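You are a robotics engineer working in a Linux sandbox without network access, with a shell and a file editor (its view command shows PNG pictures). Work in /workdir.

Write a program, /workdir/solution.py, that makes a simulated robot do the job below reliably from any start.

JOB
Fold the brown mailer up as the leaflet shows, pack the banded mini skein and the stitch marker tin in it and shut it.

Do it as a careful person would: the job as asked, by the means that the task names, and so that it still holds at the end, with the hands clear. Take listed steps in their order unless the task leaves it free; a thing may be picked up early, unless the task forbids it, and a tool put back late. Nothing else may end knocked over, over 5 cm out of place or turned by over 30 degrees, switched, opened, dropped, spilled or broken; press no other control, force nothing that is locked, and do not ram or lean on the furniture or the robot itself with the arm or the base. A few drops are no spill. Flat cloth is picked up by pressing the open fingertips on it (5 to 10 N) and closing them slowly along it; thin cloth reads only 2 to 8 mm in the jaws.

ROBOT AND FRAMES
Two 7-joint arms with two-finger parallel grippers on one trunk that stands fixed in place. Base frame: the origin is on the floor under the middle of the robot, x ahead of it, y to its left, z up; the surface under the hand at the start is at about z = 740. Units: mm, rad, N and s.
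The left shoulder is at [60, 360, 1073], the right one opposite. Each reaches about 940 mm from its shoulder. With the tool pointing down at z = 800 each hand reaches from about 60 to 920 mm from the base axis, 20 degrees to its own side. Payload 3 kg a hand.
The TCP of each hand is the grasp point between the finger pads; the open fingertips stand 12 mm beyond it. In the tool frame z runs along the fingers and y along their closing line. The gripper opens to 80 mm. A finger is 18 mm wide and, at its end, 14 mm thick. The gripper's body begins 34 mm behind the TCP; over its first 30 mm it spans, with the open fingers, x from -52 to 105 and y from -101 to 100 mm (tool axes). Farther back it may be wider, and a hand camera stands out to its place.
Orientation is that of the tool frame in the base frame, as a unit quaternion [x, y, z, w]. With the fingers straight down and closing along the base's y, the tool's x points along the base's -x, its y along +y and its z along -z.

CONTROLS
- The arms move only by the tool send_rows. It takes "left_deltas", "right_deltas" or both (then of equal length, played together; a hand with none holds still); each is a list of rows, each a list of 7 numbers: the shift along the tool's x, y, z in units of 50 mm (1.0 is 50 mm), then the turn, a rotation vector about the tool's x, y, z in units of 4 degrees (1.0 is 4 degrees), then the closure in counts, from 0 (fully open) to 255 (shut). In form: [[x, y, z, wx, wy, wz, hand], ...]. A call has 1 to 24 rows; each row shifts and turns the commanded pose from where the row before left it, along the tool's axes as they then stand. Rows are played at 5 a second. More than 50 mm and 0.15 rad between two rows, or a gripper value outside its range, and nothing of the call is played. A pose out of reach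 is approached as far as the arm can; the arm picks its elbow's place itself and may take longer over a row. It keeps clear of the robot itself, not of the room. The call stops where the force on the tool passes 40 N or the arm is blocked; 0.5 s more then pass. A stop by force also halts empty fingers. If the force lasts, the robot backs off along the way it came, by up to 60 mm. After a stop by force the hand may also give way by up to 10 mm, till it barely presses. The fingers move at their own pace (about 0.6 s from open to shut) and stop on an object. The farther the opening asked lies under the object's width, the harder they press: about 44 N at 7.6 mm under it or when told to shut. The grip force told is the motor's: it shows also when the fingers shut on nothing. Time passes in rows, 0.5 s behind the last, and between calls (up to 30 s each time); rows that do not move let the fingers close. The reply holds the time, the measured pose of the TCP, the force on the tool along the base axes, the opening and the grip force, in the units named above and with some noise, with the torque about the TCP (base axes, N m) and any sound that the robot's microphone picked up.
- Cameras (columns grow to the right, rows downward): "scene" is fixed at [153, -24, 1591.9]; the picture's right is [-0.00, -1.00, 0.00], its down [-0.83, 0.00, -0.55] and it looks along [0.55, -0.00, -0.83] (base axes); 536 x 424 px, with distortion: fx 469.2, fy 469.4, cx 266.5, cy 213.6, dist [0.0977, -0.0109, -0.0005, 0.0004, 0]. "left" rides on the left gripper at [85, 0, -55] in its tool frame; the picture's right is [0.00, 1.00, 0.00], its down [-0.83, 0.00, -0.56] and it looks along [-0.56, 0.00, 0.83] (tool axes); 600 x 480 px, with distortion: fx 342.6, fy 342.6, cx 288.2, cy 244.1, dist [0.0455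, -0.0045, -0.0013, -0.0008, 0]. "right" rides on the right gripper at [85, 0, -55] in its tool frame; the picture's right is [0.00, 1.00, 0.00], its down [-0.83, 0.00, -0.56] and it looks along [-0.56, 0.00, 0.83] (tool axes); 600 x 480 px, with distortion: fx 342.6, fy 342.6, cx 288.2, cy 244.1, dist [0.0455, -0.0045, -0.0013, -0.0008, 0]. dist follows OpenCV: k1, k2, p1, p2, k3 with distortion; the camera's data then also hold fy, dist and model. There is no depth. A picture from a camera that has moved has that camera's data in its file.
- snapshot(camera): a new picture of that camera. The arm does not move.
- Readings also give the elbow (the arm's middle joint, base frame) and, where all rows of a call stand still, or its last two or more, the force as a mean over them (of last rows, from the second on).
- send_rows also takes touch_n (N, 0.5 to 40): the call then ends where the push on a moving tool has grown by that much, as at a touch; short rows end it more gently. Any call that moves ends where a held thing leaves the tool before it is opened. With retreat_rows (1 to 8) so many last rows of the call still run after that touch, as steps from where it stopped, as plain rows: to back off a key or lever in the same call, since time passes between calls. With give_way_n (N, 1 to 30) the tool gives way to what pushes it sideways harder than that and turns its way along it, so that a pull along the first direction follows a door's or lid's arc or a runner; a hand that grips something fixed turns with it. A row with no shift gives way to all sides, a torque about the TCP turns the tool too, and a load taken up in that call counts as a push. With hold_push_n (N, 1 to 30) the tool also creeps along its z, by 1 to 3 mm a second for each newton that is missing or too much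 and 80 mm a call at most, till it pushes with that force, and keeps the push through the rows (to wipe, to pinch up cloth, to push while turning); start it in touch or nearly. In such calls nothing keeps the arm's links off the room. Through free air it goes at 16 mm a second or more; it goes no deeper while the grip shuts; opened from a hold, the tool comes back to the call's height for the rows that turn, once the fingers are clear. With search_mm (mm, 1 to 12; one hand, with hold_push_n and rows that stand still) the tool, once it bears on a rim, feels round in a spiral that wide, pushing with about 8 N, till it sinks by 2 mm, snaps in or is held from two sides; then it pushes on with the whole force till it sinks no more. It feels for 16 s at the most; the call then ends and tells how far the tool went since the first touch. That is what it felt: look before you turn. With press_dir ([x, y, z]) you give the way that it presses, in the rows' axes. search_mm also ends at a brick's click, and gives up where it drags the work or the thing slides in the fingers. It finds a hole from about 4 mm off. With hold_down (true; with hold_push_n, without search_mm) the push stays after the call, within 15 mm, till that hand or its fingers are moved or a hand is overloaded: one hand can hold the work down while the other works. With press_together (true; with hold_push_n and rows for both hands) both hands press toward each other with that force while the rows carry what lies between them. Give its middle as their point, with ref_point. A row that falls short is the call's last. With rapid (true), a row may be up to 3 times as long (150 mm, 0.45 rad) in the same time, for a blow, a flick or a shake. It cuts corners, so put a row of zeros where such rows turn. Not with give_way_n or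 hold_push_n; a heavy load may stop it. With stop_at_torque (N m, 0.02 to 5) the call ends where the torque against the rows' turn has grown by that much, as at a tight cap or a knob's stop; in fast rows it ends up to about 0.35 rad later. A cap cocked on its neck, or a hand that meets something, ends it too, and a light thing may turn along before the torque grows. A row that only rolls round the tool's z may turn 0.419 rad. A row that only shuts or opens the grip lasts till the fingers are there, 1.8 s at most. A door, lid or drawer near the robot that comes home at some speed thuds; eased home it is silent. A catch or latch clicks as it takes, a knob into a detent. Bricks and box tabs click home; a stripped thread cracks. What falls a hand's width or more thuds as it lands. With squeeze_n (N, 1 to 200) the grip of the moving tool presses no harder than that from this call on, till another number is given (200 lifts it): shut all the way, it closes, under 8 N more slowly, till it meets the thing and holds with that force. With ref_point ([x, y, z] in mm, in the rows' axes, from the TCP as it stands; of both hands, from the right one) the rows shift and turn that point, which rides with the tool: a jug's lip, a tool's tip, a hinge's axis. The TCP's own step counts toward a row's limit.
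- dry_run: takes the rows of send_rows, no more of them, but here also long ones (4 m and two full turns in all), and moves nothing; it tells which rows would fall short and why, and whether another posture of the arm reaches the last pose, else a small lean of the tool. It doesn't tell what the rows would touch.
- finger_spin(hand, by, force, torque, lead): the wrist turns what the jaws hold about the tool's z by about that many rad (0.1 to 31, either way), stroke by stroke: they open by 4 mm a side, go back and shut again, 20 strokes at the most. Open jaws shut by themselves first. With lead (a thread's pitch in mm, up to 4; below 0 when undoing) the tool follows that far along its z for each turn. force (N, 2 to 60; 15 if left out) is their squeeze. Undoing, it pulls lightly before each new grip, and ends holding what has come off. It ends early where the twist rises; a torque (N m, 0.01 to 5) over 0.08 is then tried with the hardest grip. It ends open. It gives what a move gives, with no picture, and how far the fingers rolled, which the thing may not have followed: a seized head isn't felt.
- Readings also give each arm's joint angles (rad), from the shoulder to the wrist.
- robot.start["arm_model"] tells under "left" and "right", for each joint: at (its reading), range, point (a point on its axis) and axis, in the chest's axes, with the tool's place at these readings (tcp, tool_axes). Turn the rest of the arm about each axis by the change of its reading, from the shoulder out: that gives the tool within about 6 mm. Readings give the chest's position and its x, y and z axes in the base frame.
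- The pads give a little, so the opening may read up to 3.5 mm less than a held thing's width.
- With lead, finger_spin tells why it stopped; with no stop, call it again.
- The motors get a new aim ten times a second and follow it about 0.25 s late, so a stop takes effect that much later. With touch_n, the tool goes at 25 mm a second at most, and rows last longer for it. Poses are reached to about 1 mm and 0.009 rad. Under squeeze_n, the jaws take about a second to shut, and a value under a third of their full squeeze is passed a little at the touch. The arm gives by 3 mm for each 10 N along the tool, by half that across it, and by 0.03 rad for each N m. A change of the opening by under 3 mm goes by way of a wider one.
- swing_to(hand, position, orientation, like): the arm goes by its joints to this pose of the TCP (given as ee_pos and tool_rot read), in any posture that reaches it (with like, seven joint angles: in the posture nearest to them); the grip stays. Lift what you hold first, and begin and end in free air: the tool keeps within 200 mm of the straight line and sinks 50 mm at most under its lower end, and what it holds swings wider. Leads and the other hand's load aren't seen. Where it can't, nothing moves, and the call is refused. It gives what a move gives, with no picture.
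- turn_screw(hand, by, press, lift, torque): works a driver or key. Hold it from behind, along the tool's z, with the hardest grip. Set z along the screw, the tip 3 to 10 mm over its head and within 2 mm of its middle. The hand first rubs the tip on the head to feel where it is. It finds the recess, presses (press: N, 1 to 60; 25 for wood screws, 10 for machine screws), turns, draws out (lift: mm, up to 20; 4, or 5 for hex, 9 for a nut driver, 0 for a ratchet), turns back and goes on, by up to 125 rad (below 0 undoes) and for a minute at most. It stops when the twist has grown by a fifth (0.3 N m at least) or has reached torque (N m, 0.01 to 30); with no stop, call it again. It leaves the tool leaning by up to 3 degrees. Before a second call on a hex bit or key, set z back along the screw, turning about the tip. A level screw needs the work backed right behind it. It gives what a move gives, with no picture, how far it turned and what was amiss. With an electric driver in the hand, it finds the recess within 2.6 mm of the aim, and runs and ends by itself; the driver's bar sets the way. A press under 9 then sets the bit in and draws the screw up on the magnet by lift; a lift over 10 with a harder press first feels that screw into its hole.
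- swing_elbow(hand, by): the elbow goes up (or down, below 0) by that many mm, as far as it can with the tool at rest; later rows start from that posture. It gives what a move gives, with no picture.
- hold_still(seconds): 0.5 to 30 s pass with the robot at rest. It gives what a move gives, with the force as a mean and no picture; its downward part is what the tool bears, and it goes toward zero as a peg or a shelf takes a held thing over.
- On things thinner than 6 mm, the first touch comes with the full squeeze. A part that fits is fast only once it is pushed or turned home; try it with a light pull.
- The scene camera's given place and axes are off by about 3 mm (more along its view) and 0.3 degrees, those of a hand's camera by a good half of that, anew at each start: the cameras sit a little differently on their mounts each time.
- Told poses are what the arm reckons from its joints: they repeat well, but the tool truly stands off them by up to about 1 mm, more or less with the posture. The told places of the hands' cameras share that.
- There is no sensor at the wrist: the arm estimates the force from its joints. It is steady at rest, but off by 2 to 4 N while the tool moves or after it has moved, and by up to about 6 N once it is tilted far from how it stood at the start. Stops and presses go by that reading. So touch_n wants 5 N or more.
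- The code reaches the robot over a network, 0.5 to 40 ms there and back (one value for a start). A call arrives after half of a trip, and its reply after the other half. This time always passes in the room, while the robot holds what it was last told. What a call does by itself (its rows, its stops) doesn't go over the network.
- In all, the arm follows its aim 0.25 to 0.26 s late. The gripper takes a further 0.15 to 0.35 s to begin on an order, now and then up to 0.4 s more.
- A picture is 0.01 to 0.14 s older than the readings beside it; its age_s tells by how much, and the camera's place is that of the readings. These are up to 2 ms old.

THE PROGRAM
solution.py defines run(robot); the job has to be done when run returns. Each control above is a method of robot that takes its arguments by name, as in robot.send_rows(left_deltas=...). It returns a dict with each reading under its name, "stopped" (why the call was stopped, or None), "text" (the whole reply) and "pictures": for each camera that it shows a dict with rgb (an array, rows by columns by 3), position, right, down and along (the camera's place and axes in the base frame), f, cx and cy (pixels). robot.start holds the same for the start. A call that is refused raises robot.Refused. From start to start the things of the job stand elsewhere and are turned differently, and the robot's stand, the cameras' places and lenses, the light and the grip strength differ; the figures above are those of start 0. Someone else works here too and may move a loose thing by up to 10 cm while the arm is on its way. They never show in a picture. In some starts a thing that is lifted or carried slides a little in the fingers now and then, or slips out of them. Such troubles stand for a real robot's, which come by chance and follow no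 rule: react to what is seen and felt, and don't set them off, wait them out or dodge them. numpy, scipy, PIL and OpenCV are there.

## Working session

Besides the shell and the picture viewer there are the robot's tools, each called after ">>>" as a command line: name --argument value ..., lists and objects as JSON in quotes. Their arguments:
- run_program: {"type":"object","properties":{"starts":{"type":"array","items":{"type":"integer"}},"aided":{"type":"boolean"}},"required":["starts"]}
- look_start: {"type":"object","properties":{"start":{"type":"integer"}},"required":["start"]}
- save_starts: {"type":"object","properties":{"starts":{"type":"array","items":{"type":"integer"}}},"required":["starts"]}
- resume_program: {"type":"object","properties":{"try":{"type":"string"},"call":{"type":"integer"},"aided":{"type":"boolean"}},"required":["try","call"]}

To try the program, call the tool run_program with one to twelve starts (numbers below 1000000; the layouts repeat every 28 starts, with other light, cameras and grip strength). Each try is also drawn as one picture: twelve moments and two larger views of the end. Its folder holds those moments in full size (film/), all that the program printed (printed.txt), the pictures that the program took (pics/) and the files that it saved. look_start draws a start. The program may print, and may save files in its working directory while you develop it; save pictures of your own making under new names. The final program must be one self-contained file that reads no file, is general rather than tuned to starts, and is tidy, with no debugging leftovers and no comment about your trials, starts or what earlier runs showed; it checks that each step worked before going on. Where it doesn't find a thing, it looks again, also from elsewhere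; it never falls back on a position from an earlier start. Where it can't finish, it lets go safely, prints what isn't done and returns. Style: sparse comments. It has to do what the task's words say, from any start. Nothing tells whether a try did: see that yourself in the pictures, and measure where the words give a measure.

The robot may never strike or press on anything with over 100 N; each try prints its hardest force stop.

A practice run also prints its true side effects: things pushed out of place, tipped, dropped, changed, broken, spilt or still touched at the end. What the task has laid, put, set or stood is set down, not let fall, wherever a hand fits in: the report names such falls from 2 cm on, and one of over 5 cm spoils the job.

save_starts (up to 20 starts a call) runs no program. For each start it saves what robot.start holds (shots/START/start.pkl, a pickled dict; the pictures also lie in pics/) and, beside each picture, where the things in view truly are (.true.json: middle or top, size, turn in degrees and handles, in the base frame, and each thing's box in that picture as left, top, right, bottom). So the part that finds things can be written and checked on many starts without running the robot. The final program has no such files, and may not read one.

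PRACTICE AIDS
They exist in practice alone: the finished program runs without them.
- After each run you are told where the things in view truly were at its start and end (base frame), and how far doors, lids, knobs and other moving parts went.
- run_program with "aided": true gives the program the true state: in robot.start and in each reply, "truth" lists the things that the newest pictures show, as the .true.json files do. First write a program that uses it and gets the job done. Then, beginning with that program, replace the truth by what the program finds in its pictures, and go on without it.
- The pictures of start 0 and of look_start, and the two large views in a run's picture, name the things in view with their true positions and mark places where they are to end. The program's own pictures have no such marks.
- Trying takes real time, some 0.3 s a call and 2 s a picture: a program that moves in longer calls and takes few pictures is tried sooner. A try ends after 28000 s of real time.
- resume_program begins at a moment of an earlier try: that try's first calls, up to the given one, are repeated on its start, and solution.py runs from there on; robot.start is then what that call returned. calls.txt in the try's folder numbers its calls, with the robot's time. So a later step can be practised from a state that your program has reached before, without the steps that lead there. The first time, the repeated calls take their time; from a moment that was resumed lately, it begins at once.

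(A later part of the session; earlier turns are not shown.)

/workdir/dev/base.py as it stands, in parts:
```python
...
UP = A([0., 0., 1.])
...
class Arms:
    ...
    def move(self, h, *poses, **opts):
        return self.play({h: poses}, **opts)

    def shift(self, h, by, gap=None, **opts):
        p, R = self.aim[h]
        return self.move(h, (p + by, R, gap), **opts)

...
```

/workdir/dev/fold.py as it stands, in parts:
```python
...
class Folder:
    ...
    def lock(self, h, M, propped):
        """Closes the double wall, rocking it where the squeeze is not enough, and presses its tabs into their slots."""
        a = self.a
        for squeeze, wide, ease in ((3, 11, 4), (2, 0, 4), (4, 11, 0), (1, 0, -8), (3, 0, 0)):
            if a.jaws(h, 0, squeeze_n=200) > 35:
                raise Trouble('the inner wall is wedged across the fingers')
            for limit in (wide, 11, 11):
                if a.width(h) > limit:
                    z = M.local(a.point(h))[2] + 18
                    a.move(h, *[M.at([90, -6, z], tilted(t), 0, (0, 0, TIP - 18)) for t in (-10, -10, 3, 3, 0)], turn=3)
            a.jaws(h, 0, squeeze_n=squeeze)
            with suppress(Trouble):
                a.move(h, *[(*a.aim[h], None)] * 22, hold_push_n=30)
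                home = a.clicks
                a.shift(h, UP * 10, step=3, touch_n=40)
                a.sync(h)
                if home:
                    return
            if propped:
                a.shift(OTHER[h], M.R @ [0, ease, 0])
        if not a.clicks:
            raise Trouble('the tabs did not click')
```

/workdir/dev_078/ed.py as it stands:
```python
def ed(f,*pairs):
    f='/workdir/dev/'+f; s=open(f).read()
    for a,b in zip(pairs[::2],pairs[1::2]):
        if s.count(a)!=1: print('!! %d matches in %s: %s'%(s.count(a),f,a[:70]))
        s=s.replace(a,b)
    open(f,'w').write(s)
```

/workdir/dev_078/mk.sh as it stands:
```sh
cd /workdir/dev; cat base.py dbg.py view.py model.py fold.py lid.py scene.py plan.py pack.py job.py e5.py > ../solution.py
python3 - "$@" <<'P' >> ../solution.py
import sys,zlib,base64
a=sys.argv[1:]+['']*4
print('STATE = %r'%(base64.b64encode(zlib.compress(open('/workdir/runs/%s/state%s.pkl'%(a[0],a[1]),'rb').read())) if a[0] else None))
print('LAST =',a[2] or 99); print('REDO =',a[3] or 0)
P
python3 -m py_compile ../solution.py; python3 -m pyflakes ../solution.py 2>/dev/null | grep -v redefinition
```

>>> resume_program --try "091_start576281" --call 225 --aided true

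```text
start 576281: the program ran to its end; ended at 479 s after 6 calls; force stops 0; side effects: none; picture: runs/098_start576281/film.png
truly, at the start (base frame, mm): brown mailer middle [685.0, 53.0, 741.0], turned 100.0 degrees; banded mini skein middle [837.0, 222.0, 752.0], turned 70.0 degrees; brown mailer inside top [681.0, 52.0, 743.0], turned 100.0 degrees; stitch marker tin middle [406.0, -172.0, 749.0], turned 131.0 degrees; brown mailer right inner wall middle [649.0, 249.0, 741.0], turned to 0.0 degrees (shut 90.0, open 0.0); brown mailer right wall top middle [655.0, 214.0, 741.0], turned to 0.0 degrees (shut 90.0, open 0.0); brown mailer right back ear middle [580.0, 149.0, 741.0], turned to 0.0 degrees (shut 90.0, open 0.0); brown mailer right outer wall middle [662.0, 178.0, 741.0], turned to -0.0 degrees (shut 90.0, open 0.0); brown mailer right lid wing middle [495.0, 126.0, 741.0], turned to 0.0 degrees (shut 90.0, open 0.0); brown mailer left lid wing middle [534.0, -84.0, 741.0], turned to 0.0 degrees (shut 90.0, open 0.0); brown mailer right front ear middle [749.0, 180.0, 741.0], turned to -0.0 degrees (shut 90.0, open 0.0); brown mailer left back ear middle [621.0, -75.0, 741.0], turned to 0.0 degrees (shut 90.0, open 0.0); brown mailer left inner wall middle [721.0, -144.0, 741.0], turned to 0.0 degrees (shut 90.0, open 0.0); brown mailer left wall top middle [714.0, -109.0, 741.0], turned to 0.0 degrees (shut 90.0, open 0.0); brown mailer back wall middle [599.0, 37.0, 741.0], turned to -0.0 degrees (shut 90.0, open 0.0); brown mailer left outer wall middle [708.0, -72.0, 741.0], turned to -0.0 degrees (shut 90.0, open 0.0)
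truly, at the end (base frame, mm): brown mailer middle [500.0, -150.0, 741.0], turned -97.0 degrees; banded mini skein middle [837.0, 222.0, 752.0], turned 70.0 degrees; brown mailer inside top [504.0, -150.0, 743.0], turned -97.0 degrees; stitch marker tin middle [630.0, -414.0, 749.0], turned 131.0 degrees; brown mailer left lid wing middle [572.0, -51.0, 861.0], turned to 1.5 degrees (shut 90.0, open 0.0); brown mailer right wall top middle [489.0, -239.0, 809.0], turned to 88.4 degrees (shut 90.0, open 0.0); brown mailer right lid wing middle [548.0, -263.0, 861.0], turned to 0.0 degrees (shut 90.0, open 0.0); brown mailer right inner wall middle [490.0, -235.0, 776.0], turned to 91.0 degrees (shut 90.0, open 0.0); brown mailer right outer wall middle [489.0, -243.0, 775.0], turned to 89.6 degrees (shut 90.0, open 0.0); brown mailer right front ear middle [459.0, -236.0, 774.0], turned to 89.5 degrees (shut 90.0, open 0.0); brown mailer right back ear middle [521.0, -243.0, 775.0], turned to 89.4 degrees (shut 90.0, open 0.0); brown mailer left back ear middle [543.0, -61.0, 775.0], turned to 83.2 degrees (shut 90.0, open 0.0); brown mailer left front ear middle [480.0, -58.0, 774.0], turned to 92.6 degrees (shut 90.0, open 0.0); brown mailer lid middle [561.0, -157.0, 861.0], turned to 1.4 degrees (shut 90.0, open 0.0); brown mailer left outer wall middle [514.0, -23.0, 741.0], turned to -0.0 degrees (shut 90.0, open 0.0); brown mailer front wall middle [446.0, -143.0, 775.0], turned to 90.0 degrees (shut 90.0, open 0.0)
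truly, parts that move: brown mailer right inner wall turns from 90 (shut) to 0 (open) degrees: 0 at the start, 0 to 120.5 on the way, 91 at the end; brown mailer right wall top turns from 90 (shut) to 0 (open) degrees: 0 at the start, 0 to 89 on the way, 88.4 at the end; brown mailer right back ear turns from 90 (shut) to 0 (open) degrees: 0 at the start, 0 to 90 on the way, 89.4 at the end; brown mailer right outer wall turns from 90 (shut) to 0 (open) degrees: -0 at the start, -0 to 90.4 on the way, 89.6 at the end; brown mailer right lid wing turns from 90 (shut) to 0 (open) degrees: 0 at the start, 0 to 0 on the way, 0 at the end; brown mailer left lid wing turns from 90 (shut) to 0 (open) degrees: 0 at the start, 0 to 3.7 on the way, 1.5 at the end; brown mailer right front ear turns from 90 (shut) to 0 (open) degrees: -0 at the start, -0 to 90 on the way, 89.5 at the end; brown mailer left back ear turns from 90 (shut) to 0 (open) degrees: 0 at the start, 0 to 83.2 on the way, 83.2 at the end
1 472s run r(91 -7 23.1)F(4 -5 29)w10.1 F=90 B=86 lfe=93 lbe=83 rfe=90 rbe=90 ro=90 rt=88 ri=92 lw=3 |M 501 -149 742 y-97 t0|S 837 222 752 y70 t0|T 630 -414 749 y131 t0 heard: click, click
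2 475s run r(90 -7 22.9)F(-2 -2 21)w14.3  
3 477s run r(90 -7 24.9)w14.3  
4 478s run r(90 -7 24.9)w30.3  
5 479s run r(90 -8 105.2)w30.3
```

```bash
cd /workdir/dev && python3 - <<'P'
from ed import ed
ed('fold.py', """                home = a.clicks
                a.shift(h, UP * 10, step=3, touch_n=40)
""", """                home = a.clicks
                if home:
                    a.move(h, *[(*a.aim[h], 16)] * 8, hold_push_n=22)
                a.shift(h, UP * 10, step=3, touch_n=40)
""")
P
cd /workdir; sh dev/mk.sh; cat dev/lid.py
```

```text
# Shutting

HINGE = A([0, 54, 68.5])


class Closer(Folder):
    def on_lid(self, h, M, lid, p, R, gap=None, ref=(0, 0, TIP)):
        """p and R are given as if the lid stood upright on its hinge."""
        return M.of(h).at(HINGE + rot('x', lid) @ A(p, float), rot('x', lid) @ R, gap, ref)

    def on_tuck(self, h, M, lid, tuck, off=0, gap=None):
        x, lean = (56, -65) if h == 'left' else (59, -80)
        p = A([x + off, 0, 104.5]) + rot('x', tuck) @ [0, 0, 30]
        return self.on_lid(h, M, lid, p, rot('x', tuck) @ down(180, lean), gap)

    def way_to_tuck(self, h, M):
        M = M.of(h)
        return [M.at([240, 0, 170], down(0), 44), M.at([230, 0, 200], down(270)), M.at([210, 50, 200], down(180, -20))]

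    def take_tuck(self, h, M, lid, tuck):
        self.a.move(h, *self.way_to_tuck(h, M), *[self.on_tuck(h, M, lid, tuck, d) for d in (110, 0)])
        self.pinch(h)

    def drop_tuck(self, h, M, lid, tuck):
        self.a.jaws(h, 44)
        self.a.leave(h, self.on_tuck(h, M, lid, tuck, 110))
        self.a.move(h, *self.way_to_tuck(h, M)[::-1])

    def fold_wing(self, h, M, lid):
        a, R = self.a, down(0, 75)

        def push(wing, r=50):
            p = A([82.2, 0, 66]) + rot('z', -wing) @ [r - 14 * (wing > 90), 1.5, 0]
            return self.on_lid(h, M, lid, p, R, 50, (-9, 25 + 14 * (wing <= 90), TIP))

        def pinch(x, gap):
            return self.on_lid(h, M, lid, [x, 1.5, 66], R, gap, (-9, -gap / 2, TIP))
        a.move(h, push(-10, 100), push(-20))
        a.move(h, *[push(w) for w in range(-10, 111, 6)])
        a.move(h, pinch(56, 40), step=4)
        a.move(h, *[pinch(x, g) for x, g in zip(np.linspace(54, 48, 7), np.linspace(36.6, 16.5, 7)) for _ in 'ab'])
        a.wait(5)
        a.move(h, *[pinch(x, g) for x, g in zip(np.linspace(48, 54, 5), np.linspace(20, 40, 5)) for _ in 'ab'])
        a.move(h, pinch(95, 40), step=8)
        a.leave(h, pinch(190, 40))

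    def crease(self, M, lid, tuck):
        a = self.a

        def wing(off, gap):
            return self.on_lid('right', M, lid, [117 + off, 0, 58], down(0, 75), gap)
        if tuck > 42:
            self.take_tuck('left', M, lid, 56)
        else:
            a.move('right', wing(80, 60), wing(0, 60))
            self.pinch('right')
            self.take_tuck('left', M, lid, tuck)
            a.move('left', *[self.on_tuck('left', M, lid, t) for t in np.linspace(tuck, 102, 16)])
            a.wait(5)
            a.move('left', *[self.on_tuck('left', M, lid, t) for t in np.linspace(96, 56, 6)])
            a.jaws('right', 40)
            a.leave('right', wing(60, 40))
        self.fold_wing('right', M, lid)
        self.drop_tuck('left', M, lid, 56)

    def lower(self, M, lid, wing):
        self.take_tuck('right', M, lid, 56)
        if wing < 75:
            self.fold_wing('left', M, lid)
        self.bend_hinge(M, lid, 56, 55)

    def reopen(self, M, lid, tuck):
        way = [M.of('left').at(p, down(0, 55), 0) for p in ([190, -50, 140], [105, -40, 90], [84, -40, 80])]
        self.a.move('left', *way, step=20)
        self.take_tuck('right', M, lid, tuck)
        self.bend_hinge(M, lid, tuck, 0)
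        self.a.leave('left', *way[::-1])

    def bend_hinge(self, M, lid, tuck, beyond):
        """Swings the lid by its tuck flap so far that it springs back to about 30 degrees."""
        self.a.move('right', *[self.on_tuck('right', M, t, tuck) for t in np.linspace(lid, beyond, 20)])
        self.a.wait(5)
        self.a.move('right', *[self.on_tuck('right', M, t, tuck) for t in np.linspace(beyond, 34, 6)])
        self.drop_tuck('right', M, 34, tuck)

    def tuck_in(self, M, tucked):
        """Guides the tuck flap behind the front wall, squares that wall and presses the lid down; tells if it is home."""
        a = self.a

        def push(lid, tuck, off=0):
            p = [-15, 0, 104.5] + rot('x', tuck) @ [0, 1.5 + off, 34]
            return M.at(HINGE + rot('x', lid) @ p, down(270, 25), 0, BLOCK_SIDE)

        def cap(lid, off=0):
            rear, along = A([25, 56.5 + off, 58 + off]), rot('x', lid) @ UP
            d = HINGE + rot('x', lid) @ [25, 1.5, 0] - [25, 56.5, 58]
            d += along * (np.sqrt(76 ** 2 - d @ d + (d @ along) ** 2) - d @ along)
            return M.at(rear, rot('x', -np.degrees(np.arctan2(d[2], -d[1]))) @ down(0), 76, (0, -38, TIP))

        def both(*stops):
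            a.play({'left': [push(*s) for s in stops],
                    'right': [cap(max(38, lid - over(100, tuck) / 6)) for lid, tuck, *_ in stops]})
        if not tucked:
            a.play({'right': [M.at([170, 130, 150], down(0), 76), cap(38, 20), cap(38)],
                    'left': [M.at([-170, -50, 190], down(225, 15), 0), M.at([-70, -55, 200], down(270, 25)),
                             push(39, 55, 20)]})
            both((39, 55, 8), (40, 55), (42, 59), (45, 64), *[(48, t) for t in range(70, 123, 4)])
            both(*[(t, 122) for t in range(50, 62, 2)], (62, 120), (64, 117), (66, 113))
            square = [M.at([20, y, 56], down(270, 25), 0, BLOCK_SIDE) for y in (-76, -64, -58, -55, -54, -54, -54, -76)]
            a.move('left', push(66, 100, 6), push(66, 90, 20), *square, M.at([-150, -100, 150], down(240, 10)))
        else:
            a.move('right', M.at([170, 130, 150], down(0), 76), cap(70, 60), cap(70, 10))
        a.move('right', *[cap(t) for t in np.arange(66.8, 92.1, 1.2)])
        a.wait(10)
        home = a.force('right')[2] < 12
        a.move('right', cap(85), cap(70, 10), cap(70, 60))
        return home
```

>>> run_program --starts '[685888,235734,776949,320858,412337,392963,389268,67577]'

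```text
start 685888: the program ran to its end; ended at 789 s after 380 calls; force stops 0; side effects: none; picture: runs/099_start685888/film.png
truly, at the start (base frame, mm): brown mailer middle [579.0, -9.0, 741.0], turned -148.0 degrees; banded mini skein middle [851.0, 205.0, 752.0], turned 93.0 degrees; brown mailer inside top [581.0, -12.0, 743.0], turned -148.0 degrees; stitch marker tin middle [481.0, -245.0, 749.0], turned -168.0 degrees; brown mailer right lid wing middle [581.0, -212.0, 741.0], turned to 0.0 degrees (shut 90.0, open 0.0); brown mailer tuck flap middle [715.0, -225.0, 741.0], turned to -0.0 degrees (shut 90.0, open 0.0); brown mailer right back ear middle [528.0, -142.0, 741.0], turned to 0.0 degrees (shut 90.0, open 0.0); brown mailer lid middle [671.0, -155.0, 741.0], turned to -0.0 degrees (shut 90.0, open 0.0); brown mailer left front ear middle [629.0, 125.0, 741.0], turned to -0.0 degrees (shut 90.0, open 0.0); brown mailer back wall middle [626.0, -83.0, 741.0], turned to -0.0 degrees (shut 90.0, open 0.0); brown mailer left inner wall middle [748.0, 98.0, 741.0], turned to 0.0 degrees (shut 90.0, open 0.0); brown mailer left wall top middle [718.0, 79.0, 741.0], turned to 0.0 degrees (shut 90.0, open 0.0); brown mailer left outer wall middle [686.0, 59.0, 741.0], turned to -0.0 degrees (shut 90.0, open 0.0); brown mailer right wall top middle [440.0, -96.0, 741.0], turned to 0.0 degrees (shut 90.0, open 0.0); brown mailer right inner wall middle [410.0, -115.0, 741.0], turned to 0.0 degrees (shut 90.0, open 0.0); brown mailer right outer wall middle [471.0, -76.0, 741.0], turned to -0.0 degrees (shut 90.0, open 0.0)
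truly, at the end (base frame, mm): brown mailer middle [497.0, -94.0, 741.0], turned -101.0 degrees; brown mailer right wall top middle [480.0, -183.0, 809.0], turned to 88.7 degrees (shut 90.0, open 0.0); brown mailer left wall top middle [513.0, -5.0, 809.0], turned to 88.6 degrees (shut 90.0, open 0.0); brown mailer right lid wing middle [485.0, -174.0, 782.0], turned to 93.2 degrees (shut 90.0, open 0.0); brown mailer right outer wall middle [479.0, -186.0, 775.0], turned to 89.6 degrees (shut 90.0, open 0.0); brown mailer right inner wall middle [481.0, -179.0, 776.0], turned to 90.7 degrees (shut 90.0, open 0.0); brown mailer left outer wall middle [514.0, -2.0, 775.0], turned to 89.6 degrees (shut 90.0, open 0.0); brown mailer left lid wing middle [515.0, -15.0, 782.0], turned to 92.8 degrees (shut 90.0, open 0.0); brown mailer left inner wall middle [513.0, -9.0, 776.0], turned to 90.7 degrees (shut 90.0, open 0.0); brown mailer lid middle [499.0, -94.0, 807.0], turned to 92.9 degrees (shut 90.0, open 0.0); brown mailer front wall middle [444.0, -84.0, 775.0], turned to 89.9 degrees (shut 90.0, open 0.0); brown mailer tuck flap middle [447.0, -85.0, 775.0], turned to 86.5 degrees (shut 90.0, open 0.0); brown mailer back wall middle [550.0, -104.0, 775.0], turned to 89.2 degrees (shut 90.0, open 0.0)
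truly, parts that move: brown mailer right lid wing turns from 90 (shut) to 0 (open) degrees: 0 at the start, -1.1 to 159.4 on the way, 93.2 at the end; brown mailer tuck flap turns from 90 (shut) to 0 (open) degrees: -0 at the start, -10.3 to 115.8 on the way, 86.5 at the end; brown mailer right back ear turns from 90 (shut) to 0 (open) degrees: 0 at the start, 0 to 140.2 on the way, 89.5 at the end; brown mailer lid turns from 90 (shut) to 0 (open) degrees: -0 at the start, -14 to 92.9 on the way, 92.9 at the end; brown mailer left front ear turns from 90 (shut) to 0 (open) degrees: -0 at the start, -38.9 to 158.6 on the way, 89.5 at the end; brown mailer back wall turns from 90 (shut) to 0 (open) degrees: -0 at the start, -0 to 133.6 on the way, 89.2 at the end; brown mailer left inner wall turns from 90 (shut) to 0 (open) degrees: 0 at the start, 0 to 130.2 on the way, 90.7 at the end; brown mailer left wall top turns from 90 (shut) to 0 (open) degrees: 0 at the start, -4.1 to 89.9 on the way, 88.6 at the end
The mailer is folded, packed and shut.

start 235734: the program ran to its end; ended at 749 s after 360 calls; force stops 0; side effects: none; picture: runs/099_start235734/film.png
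truly, at the start (base frame, mm): brown mailer middle [529.0, -101.0, 741.0], turned -166.0 degrees; banded mini skein middle [795.0, 111.0, 752.0], turned -84.0 degrees; brown mailer inside top [530.0, -105.0, 743.0], turned -166.0 degrees; stitch marker tin middle [371.0, -267.0, 749.0], turned -104.0 degrees; brown mailer tuck flap middle [591.0, -349.0, 741.0], turned to -0.0 degrees (shut 90.0, open 0.0); brown mailer lid middle [571.0, -269.0, 741.0], turned to -0.0 degrees (shut 90.0, open 0.0); brown mailer left lid wing middle [675.0, -243.0, 741.0], turned to 0.0 degrees (shut 90.0, open 0.0); brown mailer back wall middle [551.0, -186.0, 741.0], turned to -0.0 degrees (shut 90.0, open 0.0); brown mailer right lid wing middle [468.0, -295.0, 741.0], turned to 0.0 degrees (shut 90.0, open 0.0); brown mailer left front ear middle [619.0, 10.0, 741.0], turned to -0.0 degrees (shut 90.0, open 0.0); brown mailer left back ear middle [661.0, -157.0, 741.0], turned to 0.0 degrees (shut 90.0, open 0.0); brown mailer right back ear middle [440.0, -212.0, 741.0], turned to 0.0 degrees (shut 90.0, open 0.0); brown mailer left inner wall middle [723.0, -52.0, 741.0], turned to 0.0 degrees (shut 90.0, open 0.0); brown mailer left wall top middle [688.0, -61.0, 741.0], turned to 0.0 degrees (shut 90.0, open 0.0); brown mailer left outer wall middle [653.0, -70.0, 741.0], turned to -0.0 degrees (shut 90.0, open 0.0); mailer leaflet middle [888.0, -236.0, 873.0], turned -132.0 degrees
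truly, at the end (base frame, mm): brown mailer middle [491.0, -151.0, 741.0], turned -100.0 degrees; brown mailer right wall top middle [475.0, -240.0, 809.0], turned to 89.2 degrees (shut 90.0, open 0.0); brown mailer left wall top middle [507.0, -62.0, 809.0], turned to 90.0 degrees (shut 90.0, open 0.0); brown mailer right lid wing middle [480.0, -231.0, 782.0], turned to 93.9 degrees (shut 90.0, open 0.0); brown mailer right outer wall middle [474.0, -243.0, 775.0], turned to 89.6 degrees (shut 90.0, open 0.0); brown mailer right inner wall middle [476.0, -236.0, 776.0], turned to 90.2 degrees (shut 90.0, open 0.0); brown mailer left lid wing middle [509.0, -71.0, 782.0], turned to 90.0 degrees (shut 90.0, open 0.0); brown mailer left outer wall middle [508.0, -59.0, 775.0], turned to 89.6 degrees (shut 90.0, open 0.0); brown mailer left inner wall middle [506.0, -66.0, 776.0], turned to 89.4 degrees (shut 90.0, open 0.0); brown mailer lid middle [493.0, -151.0, 807.0], turned to 92.2 degrees (shut 90.0, open 0.0); brown mailer tuck flap middle [441.0, -142.0, 776.0], turned to 87.4 degrees (shut 90.0, open 0.0); brown mailer front wall middle [438.0, -141.0, 775.0], turned to 89.7 degrees (shut 90.0, open 0.0); brown mailer back wall middle [545.0, -161.0, 775.0], turned to 89.4 degrees (shut 90.0, open 0.0)
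truly, parts that move: brown mailer tuck flap turns from 90 (shut) to 0 (open) degrees: -0 at the start, -9.9 to 114.7 on the way, 87.4 at the end; brown mailer lid turns from 90 (shut) to 0 (open) degrees: -0 at the start, -14.7 to 92.2 on the way, 92.2 at the end; brown mailer left lid wing turns from 90 (shut) to 0 (open) degrees: 0 at the start, 0 to 159 on the way, 90 at the end; brown mailer back wall turns from 90 (shut) to 0 (open) degrees: -0 at the start, -0 to 133.8 on the way, 89.4 at the end; brown mailer right lid wing turns from 90 (shut) to 0 (open) degrees: 0 at the start, -1.3 to 159.5 on the way, 93.9 at the end; brown mailer left front ear turns from 90 (shut) to 0 (open) degrees: -0 at the start, -38.1 to 158.8 on the way, 89.5 at the end; brown mailer left back ear turns from 90 (shut) to 0 (open) degrees: 0 at the start, 0 to 139.9 on the way, 89.5 at the end; brown mailer right back ear turns from 90 (shut) to 0 (open) degrees: 0 at the start, 0 to 141.5 on the way, 89.5 at the end
The mailer is folded, packed and shut.

start 776949: the program ran to its end; ended at 773 s after 378 calls; force stops 0; side effects: banded mini skein was let fall 3 cm into its place; picture: runs/099_start776949/film.png
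truly, at the start (base frame, mm): brown mailer middle [569.0, -4.0, 741.0], turned -112.0 degrees; banded mini skein middle [791.0, 233.0, 752.0], turned 112.0 degrees; brown mailer inside top [573.0, -6.0, 743.0], turned -112.0 degrees; stitch marker tin middle [374.0, -194.0, 749.0], turned -20.0 degrees; brown mailer right lid wing middle [690.0, -168.0, 741.0], turned to 0.0 degrees (shut 90.0, open 0.0); brown mailer right back ear middle [607.0, -142.0, 741.0], turned to 0.0 degrees (shut 90.0, open 0.0); mailer leaflet middle [862.0, -367.0, 873.0], turned -135.0 degrees; brown mailer left inner wall middle [644.0, 181.0, 741.0], turned to 0.0 degrees (shut 90.0, open 0.0); brown mailer right inner wall middle [494.0, -190.0, 741.0], turned to 0.0 degrees (shut 90.0, open 0.0); brown mailer right wall top middle [508.0, -156.0, 741.0], turned to 0.0 degrees (shut 90.0, open 0.0); brown mailer left wall top middle [630.0, 148.0, 741.0], turned to 0.0 degrees (shut 90.0, open 0.0); brown mailer right outer wall middle [522.0, -122.0, 741.0], turned to -0.0 degrees (shut 90.0, open 0.0); brown mailer left outer wall middle [616.0, 114.0, 741.0], turned to -0.0 degrees (shut 90.0, open 0.0); brown mailer lid middle [730.0, -69.0, 741.0], turned to -0.0 degrees (shut 90.0, open 0.0); brown mailer left front ear middle [532.0, 133.0, 741.0], turned to -0.0 degrees (shut 90.0, open 0.0); brown mailer back wall middle [650.0, -37.0, 741.0], turned to -0.0 degrees (shut 90.0, open 0.0)
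truly, at the end (base frame, mm): brown mailer right wall top middle [478.0, -241.0, 809.0], turned to 89.1 degrees (shut 90.0, open 0.0); brown mailer left wall top middle [515.0, -65.0, 809.0], turned to 89.4 degrees (shut 90.0, open 0.0); brown mailer right lid wing middle [483.0, -233.0, 782.0], turned to 91.6 degrees (shut 90.0, open 0.0); brown mailer right outer wall middle [477.0, -244.0, 775.0], turned to 89.6 degrees (shut 90.0, open 0.0); brown mailer right inner wall middle [478.0, -237.0, 776.0], turned to 90.3 degrees (shut 90.0, open 0.0); brown mailer left lid wing middle [517.0, -73.0, 782.0], turned to 89.9 degrees (shut 90.0, open 0.0); brown mailer left outer wall middle [516.0, -61.0, 775.0], turned to 89.6 degrees (shut 90.0, open 0.0); brown mailer left inner wall middle [514.0, -68.0, 776.0], turned to 90.0 degrees (shut 90.0, open 0.0); brown mailer lid middle [499.0, -153.0, 807.0], turned to 92.6 degrees (shut 90.0, open 0.0); brown mailer tuck flap middle [447.0, -142.0, 776.0], turned to 86.9 degrees (shut 90.0, open 0.0); brown mailer front wall middle [443.0, -142.0, 775.0], turned to 89.8 degrees (shut 90.0, open 0.0); brown mailer back wall middle [550.0, -164.0, 775.0], turned to 89.0 degrees (shut 90.0, open 0.0)
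truly, parts that move: brown mailer right lid wing turns from 90 (shut) to 0 (open) degrees: 0 at the start, -1 to 160.6 on the way, 91.6 at the end; brown mailer right back ear turns from 90 (shut) to 0 (open) degrees: 0 at the start, 0 to 139.3 on the way, 89.5 at the end; brown mailer left inner wall turns from 90 (shut) to 0 (open) degrees: 0 at the start, 0 to 112.1 on the way, 90 at the end; brown mailer right inner wall turns from 90 (shut) to 0 (open) degrees: 0 at the start, 0 to 130.5 on the way, 90.3 at the end; brown mailer right wall top turns from 90 (shut) to 0 (open) degrees: 0 at the start, -4 to 90.5 on the way, 89.1 at the end; brown mailer left wall top turns from 90 (shut) to 0 (open) degrees: 0 at the start, -4 to 95.6 on the way, 89.4 at the end; brown mailer right outer wall turns from 90 (shut) to 0 (open) degrees: -0 at the start, -0.1 to 90.6 on the way, 89.6 at the end; brown mailer left outer wall turns from 90 (shut) to 0 (open) degrees: -0 at the start, -0 to 90.5 on the way, 89.6 at the end
The mailer is folded, packed and shut.

start 320858: the program ran to its end; ended at 798 s after 380 calls; force stops 1, the hardest at 40 N; side effects: banded mini skein was let fall 3 cm into its place; picture: runs/099_start320858/film.png
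truly, at the start (base frame, mm): brown mailer middle [436.0, -5.0, 741.0], turned -104.0 degrees; banded mini skein middle [365.0, 265.0, 752.0], turned 109.0 degrees; brown mailer inside top [439.0, -6.0, 743.0], turned -104.0 degrees; stitch marker tin middle [548.0, -237.0, 749.0], turned 150.0 degrees; brown mailer left inner wall middle [482.0, 189.0, 741.0], turned to 0.0 degrees (shut 90.0, open 0.0); brown mailer left wall top middle [474.0, 154.0, 741.0], turned to 0.0 degrees (shut 90.0, open 0.0); brown mailer left outer wall middle [465.0, 118.0, 741.0], turned to -0.0 degrees (shut 90.0, open 0.0); brown mailer left back ear middle [546.0, 85.0, 741.0], turned to 0.0 degrees (shut 90.0, open 0.0); brown mailer left front ear middle [379.0, 126.0, 741.0], turned to -0.0 degrees (shut 90.0, open 0.0); brown mailer left lid wing middle [629.0, 58.0, 741.0], turned to 0.0 degrees (shut 90.0, open 0.0); brown mailer right lid wing middle [579.0, -150.0, 741.0], turned to 0.0 degrees (shut 90.0, open 0.0); folded toddler t-shirt middle [655.0, 461.0, 770.0], turned -89.0 degrees; pink toddler t-shirt middle [430.0, 473.0, 762.0], its own corners (two of the hem, then the upper outer ends) [[486.0, 518.0, 756.0], [483.0, 486.0, 741.0], [427.0, 501.0, 741.0], [484.0, 369.0, 741.0]], the middle of its top edge [395.0, 457.0, 744.0], 23% lying open; brown mailer right back ear middle [493.0, -136.0, 741.0], turned to 0.0 degrees (shut 90.0, open 0.0); folded toddler t-shirt middle [661.0, 467.0, 750.0], turned -91.0 degrees; brown mailer back wall middle [521.0, -26.0, 741.0], turned to -0.0 degrees (shut 90.0, open 0.0)
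truly, at the end (base frame, mm): brown mailer right wall top middle [502.0, -246.0, 809.0], turned to 88.9 degrees (shut 90.0, open 0.0); brown mailer left wall top middle [523.0, -67.0, 809.0], turned to 88.6 degrees (shut 90.0, open 0.0); brown mailer right lid wing middle [507.0, -237.0, 782.0], turned to 92.4 degrees (shut 90.0, open 0.0); brown mailer right outer wall middle [502.0, -249.0, 775.0], turned to 89.6 degrees (shut 90.0, open 0.0); brown mailer right inner wall middle [503.0, -242.0, 776.0], turned to 90.5 degrees (shut 90.0, open 0.0); brown mailer left lid wing middle [526.0, -76.0, 782.0], turned to 92.4 degrees (shut 90.0, open 0.0); brown mailer left outer wall middle [523.0, -63.0, 775.0], turned to 89.6 degrees (shut 90.0, open 0.0); brown mailer left inner wall middle [523.0, -70.0, 776.0], turned to 90.8 degrees (shut 90.0, open 0.0); brown mailer lid middle [515.0, -157.0, 807.0], turned to 93.1 degrees (shut 90.0, open 0.0); brown mailer front wall middle [459.0, -150.0, 775.0], turned to 90.0 degrees (shut 90.0, open 0.0); brown mailer tuck flap middle [463.0, -150.0, 775.0], turned to 86.3 degrees (shut 90.0, open 0.0); brown mailer back wall middle [567.0, -162.0, 775.0], turned to 89.0 degrees (shut 90.0, open 0.0); mailer leaflet middle [843.0, 5.0, 873.0], turned -90.0 degrees
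truly, parts that move: brown mailer left inner wall turns from 90 (shut) to 0 (open) degrees: 0 at the start, 0 to 130.9 on the way, 90.8 at the end; brown mailer left wall top turns from 90 (shut) to 0 (open) degrees: 0 at the start, -4.1 to 89.8 on the way, 88.6 at the end; brown mailer left outer wall turns from 90 (shut) to 0 (open) degrees: -0 at the start, -0 to 90.5 on the way, 89.6 at the end; brown mailer left back ear turns from 90 (shut) to 0 (open) degrees: 0 at the start, 0 to 143 on the way, 89.5 at the end; brown mailer left front ear turns from 90 (shut) to 0 (open) degrees: -0 at the start, -43.2 to 159.3 on the way, 89.5 at the end; brown mailer left lid wing turns from 90 (shut) to 0 (open) degrees: 0 at the start, 0 to 158.1 on the way, 92.4 at the end; brown mailer right lid wing turns from 90 (shut) to 0 (open) degrees: 0 at the start, -1.2 to 158.8 on the way, 92.4 at the end; brown mailer right back ear turns from 90 (shut) to 0 (open) degrees: 0 at the start, 0 to 138.7 on the way, 89.5 at the end
Hitch: stopped in row 3 (right hand): the force on the tool passed its limit at 40 N (the readings are from after the stop); the commanded pose is now
The mailer is folded, packed and shut.

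start 412337: the program ran to its end; ended at 856 s after 407 calls; force stops 1, the hardest at 40 N; side effects: none; picture: runs/099_start412337/film.png
truly, at the start (base frame, mm): brown mailer middle [480.0, 45.0, 741.0], turned 37.0 degrees; banded mini skein middle [624.0, 271.0, 752.0], turned 9.0 degrees; brown mailer inside top [477.0, 48.0, 743.0], turned 37.0 degrees; stitch marker tin middle [420.0, -287.0, 749.0], turned -57.0 degrees; brown mailer left front ear middle [442.0, -93.0, 741.0], turned to -0.0 degrees (shut 90.0, open 0.0); brown mailer front wall middle [533.0, -25.0, 741.0], turned to 0.0 degrees (shut 90.0, open 0.0); brown mailer left outer wall middle [379.0, -32.0, 741.0], turned to -0.0 degrees (shut 90.0, open 0.0); brown mailer left wall top middle [350.0, -55.0, 741.0], turned to -0.0 degrees (shut 90.0, open 0.0); brown mailer left inner wall middle [321.0, -77.0, 741.0], turned to -0.0 degrees (shut 90.0, open 0.0); brown mailer right lid wing middle [459.0, 247.0, 741.0], turned to 0.0 degrees (shut 90.0, open 0.0); brown mailer right back ear middle [518.0, 182.0, 741.0], turned to 0.0 degrees (shut 90.0, open 0.0); brown mailer right inner wall middle [639.0, 166.0, 741.0], turned to 0.0 degrees (shut 90.0, open 0.0); brown mailer right wall top middle [610.0, 144.0, 741.0], turned to 0.0 degrees (shut 90.0, open 0.0); pink toddler t-shirt middle [480.0, 522.0, 762.0], its own corners (two of the hem, then the upper outer ends) [[536.0, 568.0, 756.0], [533.0, 536.0, 741.0], [477.0, 551.0, 741.0], [534.0, 419.0, 741.0]], the middle of its top edge [446.0, 506.0, 744.0], 23% lying open; brown mailer right outer wall middle [581.0, 122.0, 741.0], turned to -0.0 degrees (shut 90.0, open 0.0); brown mailer right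 front ear middle [623.0, 45.0, 741.0], turned to -0.0 degrees (shut 90.0, open 0.0)
truly, at the end (base frame, mm): brown mailer right wall top middle [479.0, -199.0, 809.0], turned to 89.3 degrees (shut 90.0, open 0.0); brown mailer left wall top middle [512.0, -22.0, 809.0], turned to 88.8 degrees (shut 90.0, open 0.0); brown mailer right lid wing middle [484.0, -191.0, 782.0], turned to 92.9 degrees (shut 90.0, open 0.0); brown mailer right outer wall middle [478.0, -202.0, 775.0], turned to 89.6 degrees (shut 90.0, open 0.0); brown mailer right inner wall middle [479.0, -195.0, 776.0], turned to 90.0 degrees (shut 90.0, open 0.0); brown mailer left lid wing middle [514.0, -32.0, 782.0], turned to 93.2 degrees (shut 90.0, open 0.0); brown mailer left outer wall middle [513.0, -19.0, 775.0], turned to 89.6 degrees (shut 90.0, open 0.0); brown mailer left inner wall middle [511.0, -26.0, 776.0], turned to 90.6 degrees (shut 90.0, open 0.0); brown mailer lid middle [498.0, -111.0, 807.0], turned to 92.6 degrees (shut 90.0, open 0.0); brown mailer tuck flap middle [446.0, -101.0, 775.0], turned to 86.8 degrees (shut 90.0, open 0.0); brown mailer front wall middle [442.0, -101.0, 775.0], turned to 90.0 degrees (shut 90.0, open 0.0); brown mailer back wall middle [549.0, -121.0, 775.0], turned to 89.1 degrees (shut 90.0, open 0.0)
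truly, parts that move: brown mailer left front ear turns from 90 (shut) to 0 (open) degrees: -0 at the start, -44.8 to 158.8 on the way, 89.5 at the end; brown mailer front wall turns from 90 (shut) to 0 (open) degrees: 0 at the start, -0.8 to 152.5 on the way, 90 at the end; brown mailer left outer wall turns from 90 (shut) to 0 (open) degrees: -0 at the start, -0.4 to 90.5 on the way, 89.6 at the end; brown mailer left wall top turns from 90 (shut) to 0 (open) degrees: -0 at the start, -4.1 to 90.3 on the way, 88.8 at the end; brown mailer left inner wall turns from 90 (shut) to 0 (open) degrees: -0 at the start, -0 to 126.3 on the way, 90.6 at the end; brown mailer right lid wing turns from 90 (shut) to 0 (open) degrees: 0 at the start, -1.2 to 157.9 on the way, 92.9 at the end; brown mailer right back ear turns from 90 (shut) to 0 (open) degrees: 0 at the start, 0 to 140.4 on the way, 89.5 at the end; brown mailer right inner wall turns from 90 (shut) to 0 (open) degrees: 0 at the start, 0 to 130.6 on the way, 90 at the end
The mailer is folded, packed and shut.

start 392963: the program ran to its end; ended at 818 s after 399 calls; force stops 0; side effects: banded mini skein was let fall 3 cm into its place; picture: runs/099_start392963/film.png
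truly, at the start (base frame, mm): brown mailer middle [601.0, -38.0, 741.0], turned -19.0 degrees; banded mini skein middle [780.0, 256.0, 752.0], turned -46.0 degrees; brown mailer inside top [602.0, -34.0, 743.0], turned -19.0 degrees; stitch marker tin middle [366.0, -315.0, 749.0], turned -62.0 degrees; brown mailer tuck flap middle [684.0, 204.0, 741.0], turned to -0.0 degrees (shut 90.0, open 0.0); brown mailer lid middle [657.0, 126.0, 741.0], turned to -0.0 degrees (shut 90.0, open 0.0); brown mailer left lid wing middle [556.0, 161.0, 741.0], turned to 0.0 degrees (shut 90.0, open 0.0); brown mailer front wall middle [573.0, -120.0, 741.0], turned to 0.0 degrees (shut 90.0, open 0.0); brown mailer right lid wing middle [758.0, 92.0, 741.0], turned to 0.0 degrees (shut 90.0, open 0.0); brown mailer right front ear middle [681.0, -156.0, 741.0], turned to -0.0 degrees (shut 90.0, open 0.0); brown mailer back wall middle [629.0, 45.0, 741.0], turned to -0.0 degrees (shut 90.0, open 0.0); brown mailer left front ear middle [465.0, -82.0, 741.0], turned to -0.0 degrees (shut 90.0, open 0.0); brown mailer left back ear middle [521.0, 81.0, 741.0], turned to 0.0 degrees (shut 90.0, open 0.0); brown mailer right back ear middle [737.0, 7.0, 741.0], turned to 0.0 degrees (shut 90.0, open 0.0); brown mailer right outer wall middle [721.0, -79.0, 741.0], turned to -0.0 degrees (shut 90.0, open 0.0); pink toddler t-shirt middle [921.0, 312.0, 762.0], its own corners (two of the hem, then the upper outer ends) [[993.0, 305.0, 756.0], [969.0, 285.0, 741.0], [939.0, 335.0, 741.0], [886.0, 202.0, 741.0]], the middle of its top edge [885.0, 326.0, 744.0], 23% lying open
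truly, at the end (base frame, mm): brown mailer right wall top middle [475.0, -246.0, 809.0], turned to 88.9 degrees (shut 90.0, open 0.0); brown mailer left wall top middle [512.0, -69.0, 809.0], turned to 90.3 degrees (shut 90.0, open 0.0); brown mailer right lid wing middle [480.0, -237.0, 782.0], turned to 92.9 degrees (shut 90.0, open 0.0); brown mailer right outer wall middle [474.0, -249.0, 775.0], turned to 89.6 degrees (shut 90.0, open 0.0); brown mailer left front ear middle [481.0, -63.0, 774.0], turned to 89.5 degrees (shut 90.0, open 0.0); brown mailer right inner wall middle [475.0, -242.0, 776.0], turned to 90.5 degrees (shut 90.0, open 0.0); brown mailer left lid wing middle [513.0, -79.0, 782.0], turned to 93.0 degrees (shut 90.0, open 0.0); brown mailer left outer wall middle [512.0, -66.0, 775.0], turned to 89.6 degrees (shut 90.0, open 0.0); brown mailer left inner wall middle [511.0, -73.0, 776.0], turned to 89.1 degrees (shut 90.0, open 0.0); brown mailer lid middle [495.0, -158.0, 807.0], turned to 92.6 degrees (shut 90.0, open 0.0); brown mailer tuck flap middle [444.0, -147.0, 775.0], turned to 86.8 degrees (shut 90.0, open 0.0); brown mailer front wall middle [439.0, -146.0, 775.0], turned to 88.4 degrees (shut 90.0, open 0.0); brown mailer back wall middle [546.0, -169.0, 775.0], turned to 89.4 degrees (shut 90.0, open 0.0)
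truly, parts that move: brown mailer tuck flap turns from 90 (shut) to 0 (open) degrees: -0 at the start, -10.6 to 116.6 on the way, 86.8 at the end; brown mailer lid turns from 90 (shut) to 0 (open) degrees: -0 at the start, -17.7 to 92.6 on the way, 92.6 at the end; brown mailer left lid wing turns from 90 (shut) to 0 (open) degrees: 0 at the start, 0 to 158.4 on the way, 93 at the end; brown mailer front wall turns from 90 (shut) to 0 (open) degrees: 0 at the start, 0 to 148.9 on the way, 88.4 at the end; brown mailer right lid wing turns from 90 (shut) to 0 (open) degrees: 0 at the start, -1.1 to 158.7 on the way, 92.9 at the end; brown mailer right front ear turns from 90 (shut) to 0 (open) degrees: -0 at the start, -29.8 to 158.5 on the way, 89.5 at the end; brown mailer back wall turns from 90 (shut) to 0 (open) degrees: -0 at the start, -0.1 to 136 on the way, 89.4 at the end; brown mailer left front ear turns from 90 (shut) to 0 (open) degrees: -0 at the start, -29.8 to 157.7 on the way, 89.5 at the end
Hitch: the tin was moved
Hitch: the tin was moved
The mailer is folded, packed and shut.

start 389268: the program ran to its end; ended at 763 s after 430 calls; force stops 2, the hardest at 40 N; side effects: none; picture: runs/099_start389268/film.png
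truly, at the start (base frame, mm): brown mailer middle [485.0, 24.0, 741.0], turned -131.0 degrees; banded mini skein middle [382.0, 272.0, 752.0], turned 139.0 degrees; brown mailer inside top [488.0, 21.0, 743.0], turned -131.0 degrees; stitch marker tin middle [432.0, -263.0, 749.0], turned -127.0 degrees; brown mailer right lid wing middle [547.0, -170.0, 741.0], turned to 0.0 degrees (shut 90.0, open 0.0); brown mailer right back ear middle [476.0, -119.0, 741.0], turned to 0.0 degrees (shut 90.0, open 0.0); brown mailer left front ear middle [493.0, 166.0, 741.0], turned to -0.0 degrees (shut 90.0, open 0.0); brown mailer right inner wall middle [355.0, -128.0, 741.0], turned to 0.0 degrees (shut 90.0, open 0.0); brown mailer right wall top middle [378.0, -101.0, 741.0], turned to 0.0 degrees (shut 90.0, open 0.0); brown mailer lid middle [616.0, -89.0, 741.0], turned to -0.0 degrees (shut 90.0, open 0.0); brown mailer left wall top middle [591.0, 148.0, 741.0], turned to 0.0 degrees (shut 90.0, open 0.0); brown mailer front wall middle [418.0, 80.0, 741.0], turned to 0.0 degrees (shut 90.0, open 0.0); brown mailer tuck flap middle [679.0, -142.0, 741.0], turned to -0.0 degrees (shut 90.0, open 0.0); brown mailer left outer wall middle [567.0, 120.0, 741.0], turned to -0.0 degrees (shut 90.0, open 0.0); brown mailer right outer wall middle [402.0, -73.0, 741.0], turned to -0.0 degrees (shut 90.0, open 0.0); brown mailer left inner wall middle [614.0, 176.0, 741.0], turned to 0.0 degrees (shut 90.0, open 0.0)
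truly, at the end (base frame, mm): brown mailer middle [501.0, -71.0, 741.0], turned -98.0 degrees; banded mini skein middle [525.0, -83.0, 761.0]; brown mailer inside top [505.0, -71.0, 743.0], turned -98.0 degrees; stitch marker tin middle [870.0, -247.0, 749.0], turned -128.0 degrees; brown mailer left lid wing middle [581.0, 26.0, 860.0], turned to 1.4 degrees (shut 90.0, open 0.0); brown mailer right lid wing middle [553.0, -186.0, 860.0], turned to 0.1 degrees (shut 90.0, open 0.0); brown mailer tuck flap middle [570.0, -80.0, 942.0], turned to 15.3 degrees (shut 90.0, open 0.0); brown mailer left wall top middle [514.0, 19.0, 809.0], turned to 90.2 degrees (shut 90.0, open 0.0); brown mailer right wall top middle [489.0, -160.0, 809.0], turned to 90.0 degrees (shut 90.0, open 0.0); brown mailer left front ear middle [482.0, 23.0, 775.0], turned to 89.5 degrees (shut 90.0, open 0.0); brown mailer right front ear middle [458.0, -156.0, 775.0], turned to 89.5 degrees (shut 90.0, open 0.0); brown mailer left outer wall middle [514.0, 22.0, 775.0], turned to 89.6 degrees (shut 90.0, open 0.0); brown mailer right outer wall middle [489.0, -163.0, 775.0], turned to 89.6 degrees (shut 90.0, open 0.0); brown mailer left inner wall middle [513.0, 15.0, 776.0], turned to 89.2 degrees (shut 90.0, open 0.0); brown mailer right inner wall middle [490.0, -156.0, 776.0], turned to 89.4 degrees (shut 90.0, open 0.0); brown mailer lid middle [567.0, -80.0, 860.0], turned to -3.1 degrees (shut 90.0, open 0.0)
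truly, parts that move: brown mailer right lid wing turns from 90 (shut) to 0 (open) degrees: 0 at the start, 0 to 0.1 on the way, 0.1 at the end; brown mailer right back ear turns from 90 (shut) to 0 (open) degrees: 0 at the start, 0 to 139.5 on the way, 89.4 at the end; brown mailer left front ear turns from 90 (shut) to 0 (open) degrees: -0 at the start, -40.5 to 156.9 on the way, 89.5 at the end; brown mailer right inner wall turns from 90 (shut) to 0 (open) degrees: 0 at the start, 0 to 130.2 on the way, 89.4 at the end; brown mailer right wall top turns from 90 (shut) to 0 (open) degrees: 0 at the start, -4 to 91.3 on the way, 90 at the end; brown mailer lid turns from 90 (shut) to 0 (open) degrees: -0 at the start, -16.2 to 11.9 on the way, -3.1 at the end; brown mailer left wall top turns from 90 (shut) to 0 (open) degrees: 0 at the start, -3.8 to 96.9 on the way, 90.2 at the end; brown mailer front wall turns from 90 (shut) to 0 (open) degrees: 0 at the start, 0 to 151.4 on the way, 87.3 at the end
Hitch: the tin was moved
Hitch: the tin was moved
Hitch: out of reach: row 13 (row 13: the arm is stretched; short by 26.0 mm and 0.017 rad)
Hitch: out of reach: row 13 (row 13: the arm is stretched; short by 28.0 mm and 0.035 rad)
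Hitch: out of reach: row 13 (row 13: the arm is stretched; short by 30.0 mm and 0.07 rad)
Hitch: out of reach: row 13 (row 13: the arm is stretched; short by 26.0 mm and 0.017 rad)
Not done: packing the tin and all that follows it (it failed six times).

start 67577: the program ran to its end; ended at 802 s after 384 calls; force stops 0; side effects: none; picture: runs/099_start67577/film.png
truly, at the start (base frame, mm): brown mailer middle [685.0, 53.0, 741.0], turned 100.0 degrees; banded mini skein middle [837.0, 222.0, 752.0], turned 70.0 degrees; brown mailer inside top [681.0, 52.0, 743.0], turned 100.0 degrees; stitch marker tin middle [406.0, -172.0, 749.0], turned 131.0 degrees; brown mailer left inner wall middle [721.0, -144.0, 741.0], turned to 0.0 degrees (shut 90.0, open 0.0); brown mailer right back ear middle [580.0, 149.0, 741.0], turned to 0.0 degrees (shut 90.0, open 0.0); brown mailer right lid wing middle [495.0, 126.0, 741.0], turned to 0.0 degrees (shut 90.0, open 0.0); brown mailer left lid wing middle [534.0, -84.0, 741.0], turned to 0.0 degrees (shut 90.0, open 0.0); brown mailer left back ear middle [621.0, -75.0, 741.0], turned to 0.0 degrees (shut 90.0, open 0.0); brown mailer left wall top middle [714.0, -109.0, 741.0], turned to 0.0 degrees (shut 90.0, open 0.0); brown mailer right inner wall middle [649.0, 249.0, 741.0], turned to 0.0 degrees (shut 90.0, open 0.0); brown mailer right wall top middle [655.0, 214.0, 741.0], turned to 0.0 degrees (shut 90.0, open 0.0); mailer leaflet middle [875.0, -252.0, 873.0], turned -137.0 degrees; brown mailer right outer wall middle [662.0, 178.0, 741.0], turned to -0.0 degrees (shut 90.0, open 0.0); brown mailer left outer wall middle [708.0, -72.0, 741.0], turned to -0.0 degrees (shut 90.0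, open 0.0); brown mailer back wall middle [599.0, 37.0, 741.0], turned to -0.0 degrees (shut 90.0, open 0.0)
truly, at the end (base frame, mm): brown mailer right wall top middle [490.0, -246.0, 809.0], turned to 89.2 degrees (shut 90.0, open 0.0); brown mailer left wall top middle [515.0, -67.0, 809.0], turned to 88.9 degrees (shut 90.0, open 0.0); brown mailer right lid wing middle [495.0, -237.0, 782.0], turned to 94.0 degrees (shut 90.0, open 0.0); brown mailer right outer wall middle [490.0, -249.0, 775.0], turned to 89.6 degrees (shut 90.0, open 0.0); brown mailer right inner wall middle [491.0, -242.0, 776.0], turned to 90.2 degrees (shut 90.0, open 0.0); brown mailer left lid wing middle [518.0, -77.0, 782.0], turned to 92.5 degrees (shut 90.0, open 0.0); brown mailer left outer wall middle [516.0, -64.0, 775.0], turned to 89.6 degrees (shut 90.0, open 0.0); brown mailer left inner wall middle [515.0, -71.0, 776.0], turned to 90.5 degrees (shut 90.0, open 0.0); brown mailer lid middle [505.0, -157.0, 807.0], turned to 93.0 degrees (shut 90.0, open 0.0); brown mailer tuck flap middle [453.0, -150.0, 775.0], turned to 86.5 degrees (shut 90.0, open 0.0); brown mailer front wall middle [449.0, -149.0, 775.0], turned to 90.0 degrees (shut 90.0, open 0.0); brown mailer back wall middle [557.0, -164.0, 775.0], turned to 89.0 degrees (shut 90.0, open 0.0)
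truly, parts that move: brown mailer left inner wall turns from 90 (shut) to 0 (open) degrees: 0 at the start, 0 to 124.2 on the way, 90.5 at the end; brown mailer right back ear turns from 90 (shut) to 0 (open) degrees: 0 at the start, -0.6 to 140.3 on the way, 89.5 at the end; brown mailer right lid wing turns from 90 (shut) to 0 (open) degrees: 0 at the start, -1 to 160.3 on the way, 94 at the end; brown mailer left lid wing turns from 90 (shut) to 0 (open) degrees: 0 at the start, 0 to 157.9 on the way, 92.5 at the end; brown mailer left back ear turns from 90 (shut) to 0 (open) degrees: 0 at the start, -0.6 to 141 on the way, 89.5 at the end; brown mailer left wall top turns from 90 (shut) to 0 (open) degrees: 0 at the start, -1.8 to 90.1 on the way, 88.9 at the end; brown mailer right inner wall turns from 90 (shut) to 0 (open) degrees: 0 at the start, 0 to 132.7 on the way, 90.2 at the end; brown mailer right wall top turns from 90 (shut) to 0 (open) degrees: 0 at the start, -4.1 to 90.5 on the way, 89.2 at the end
The mailer is folded, packed and shut.
```

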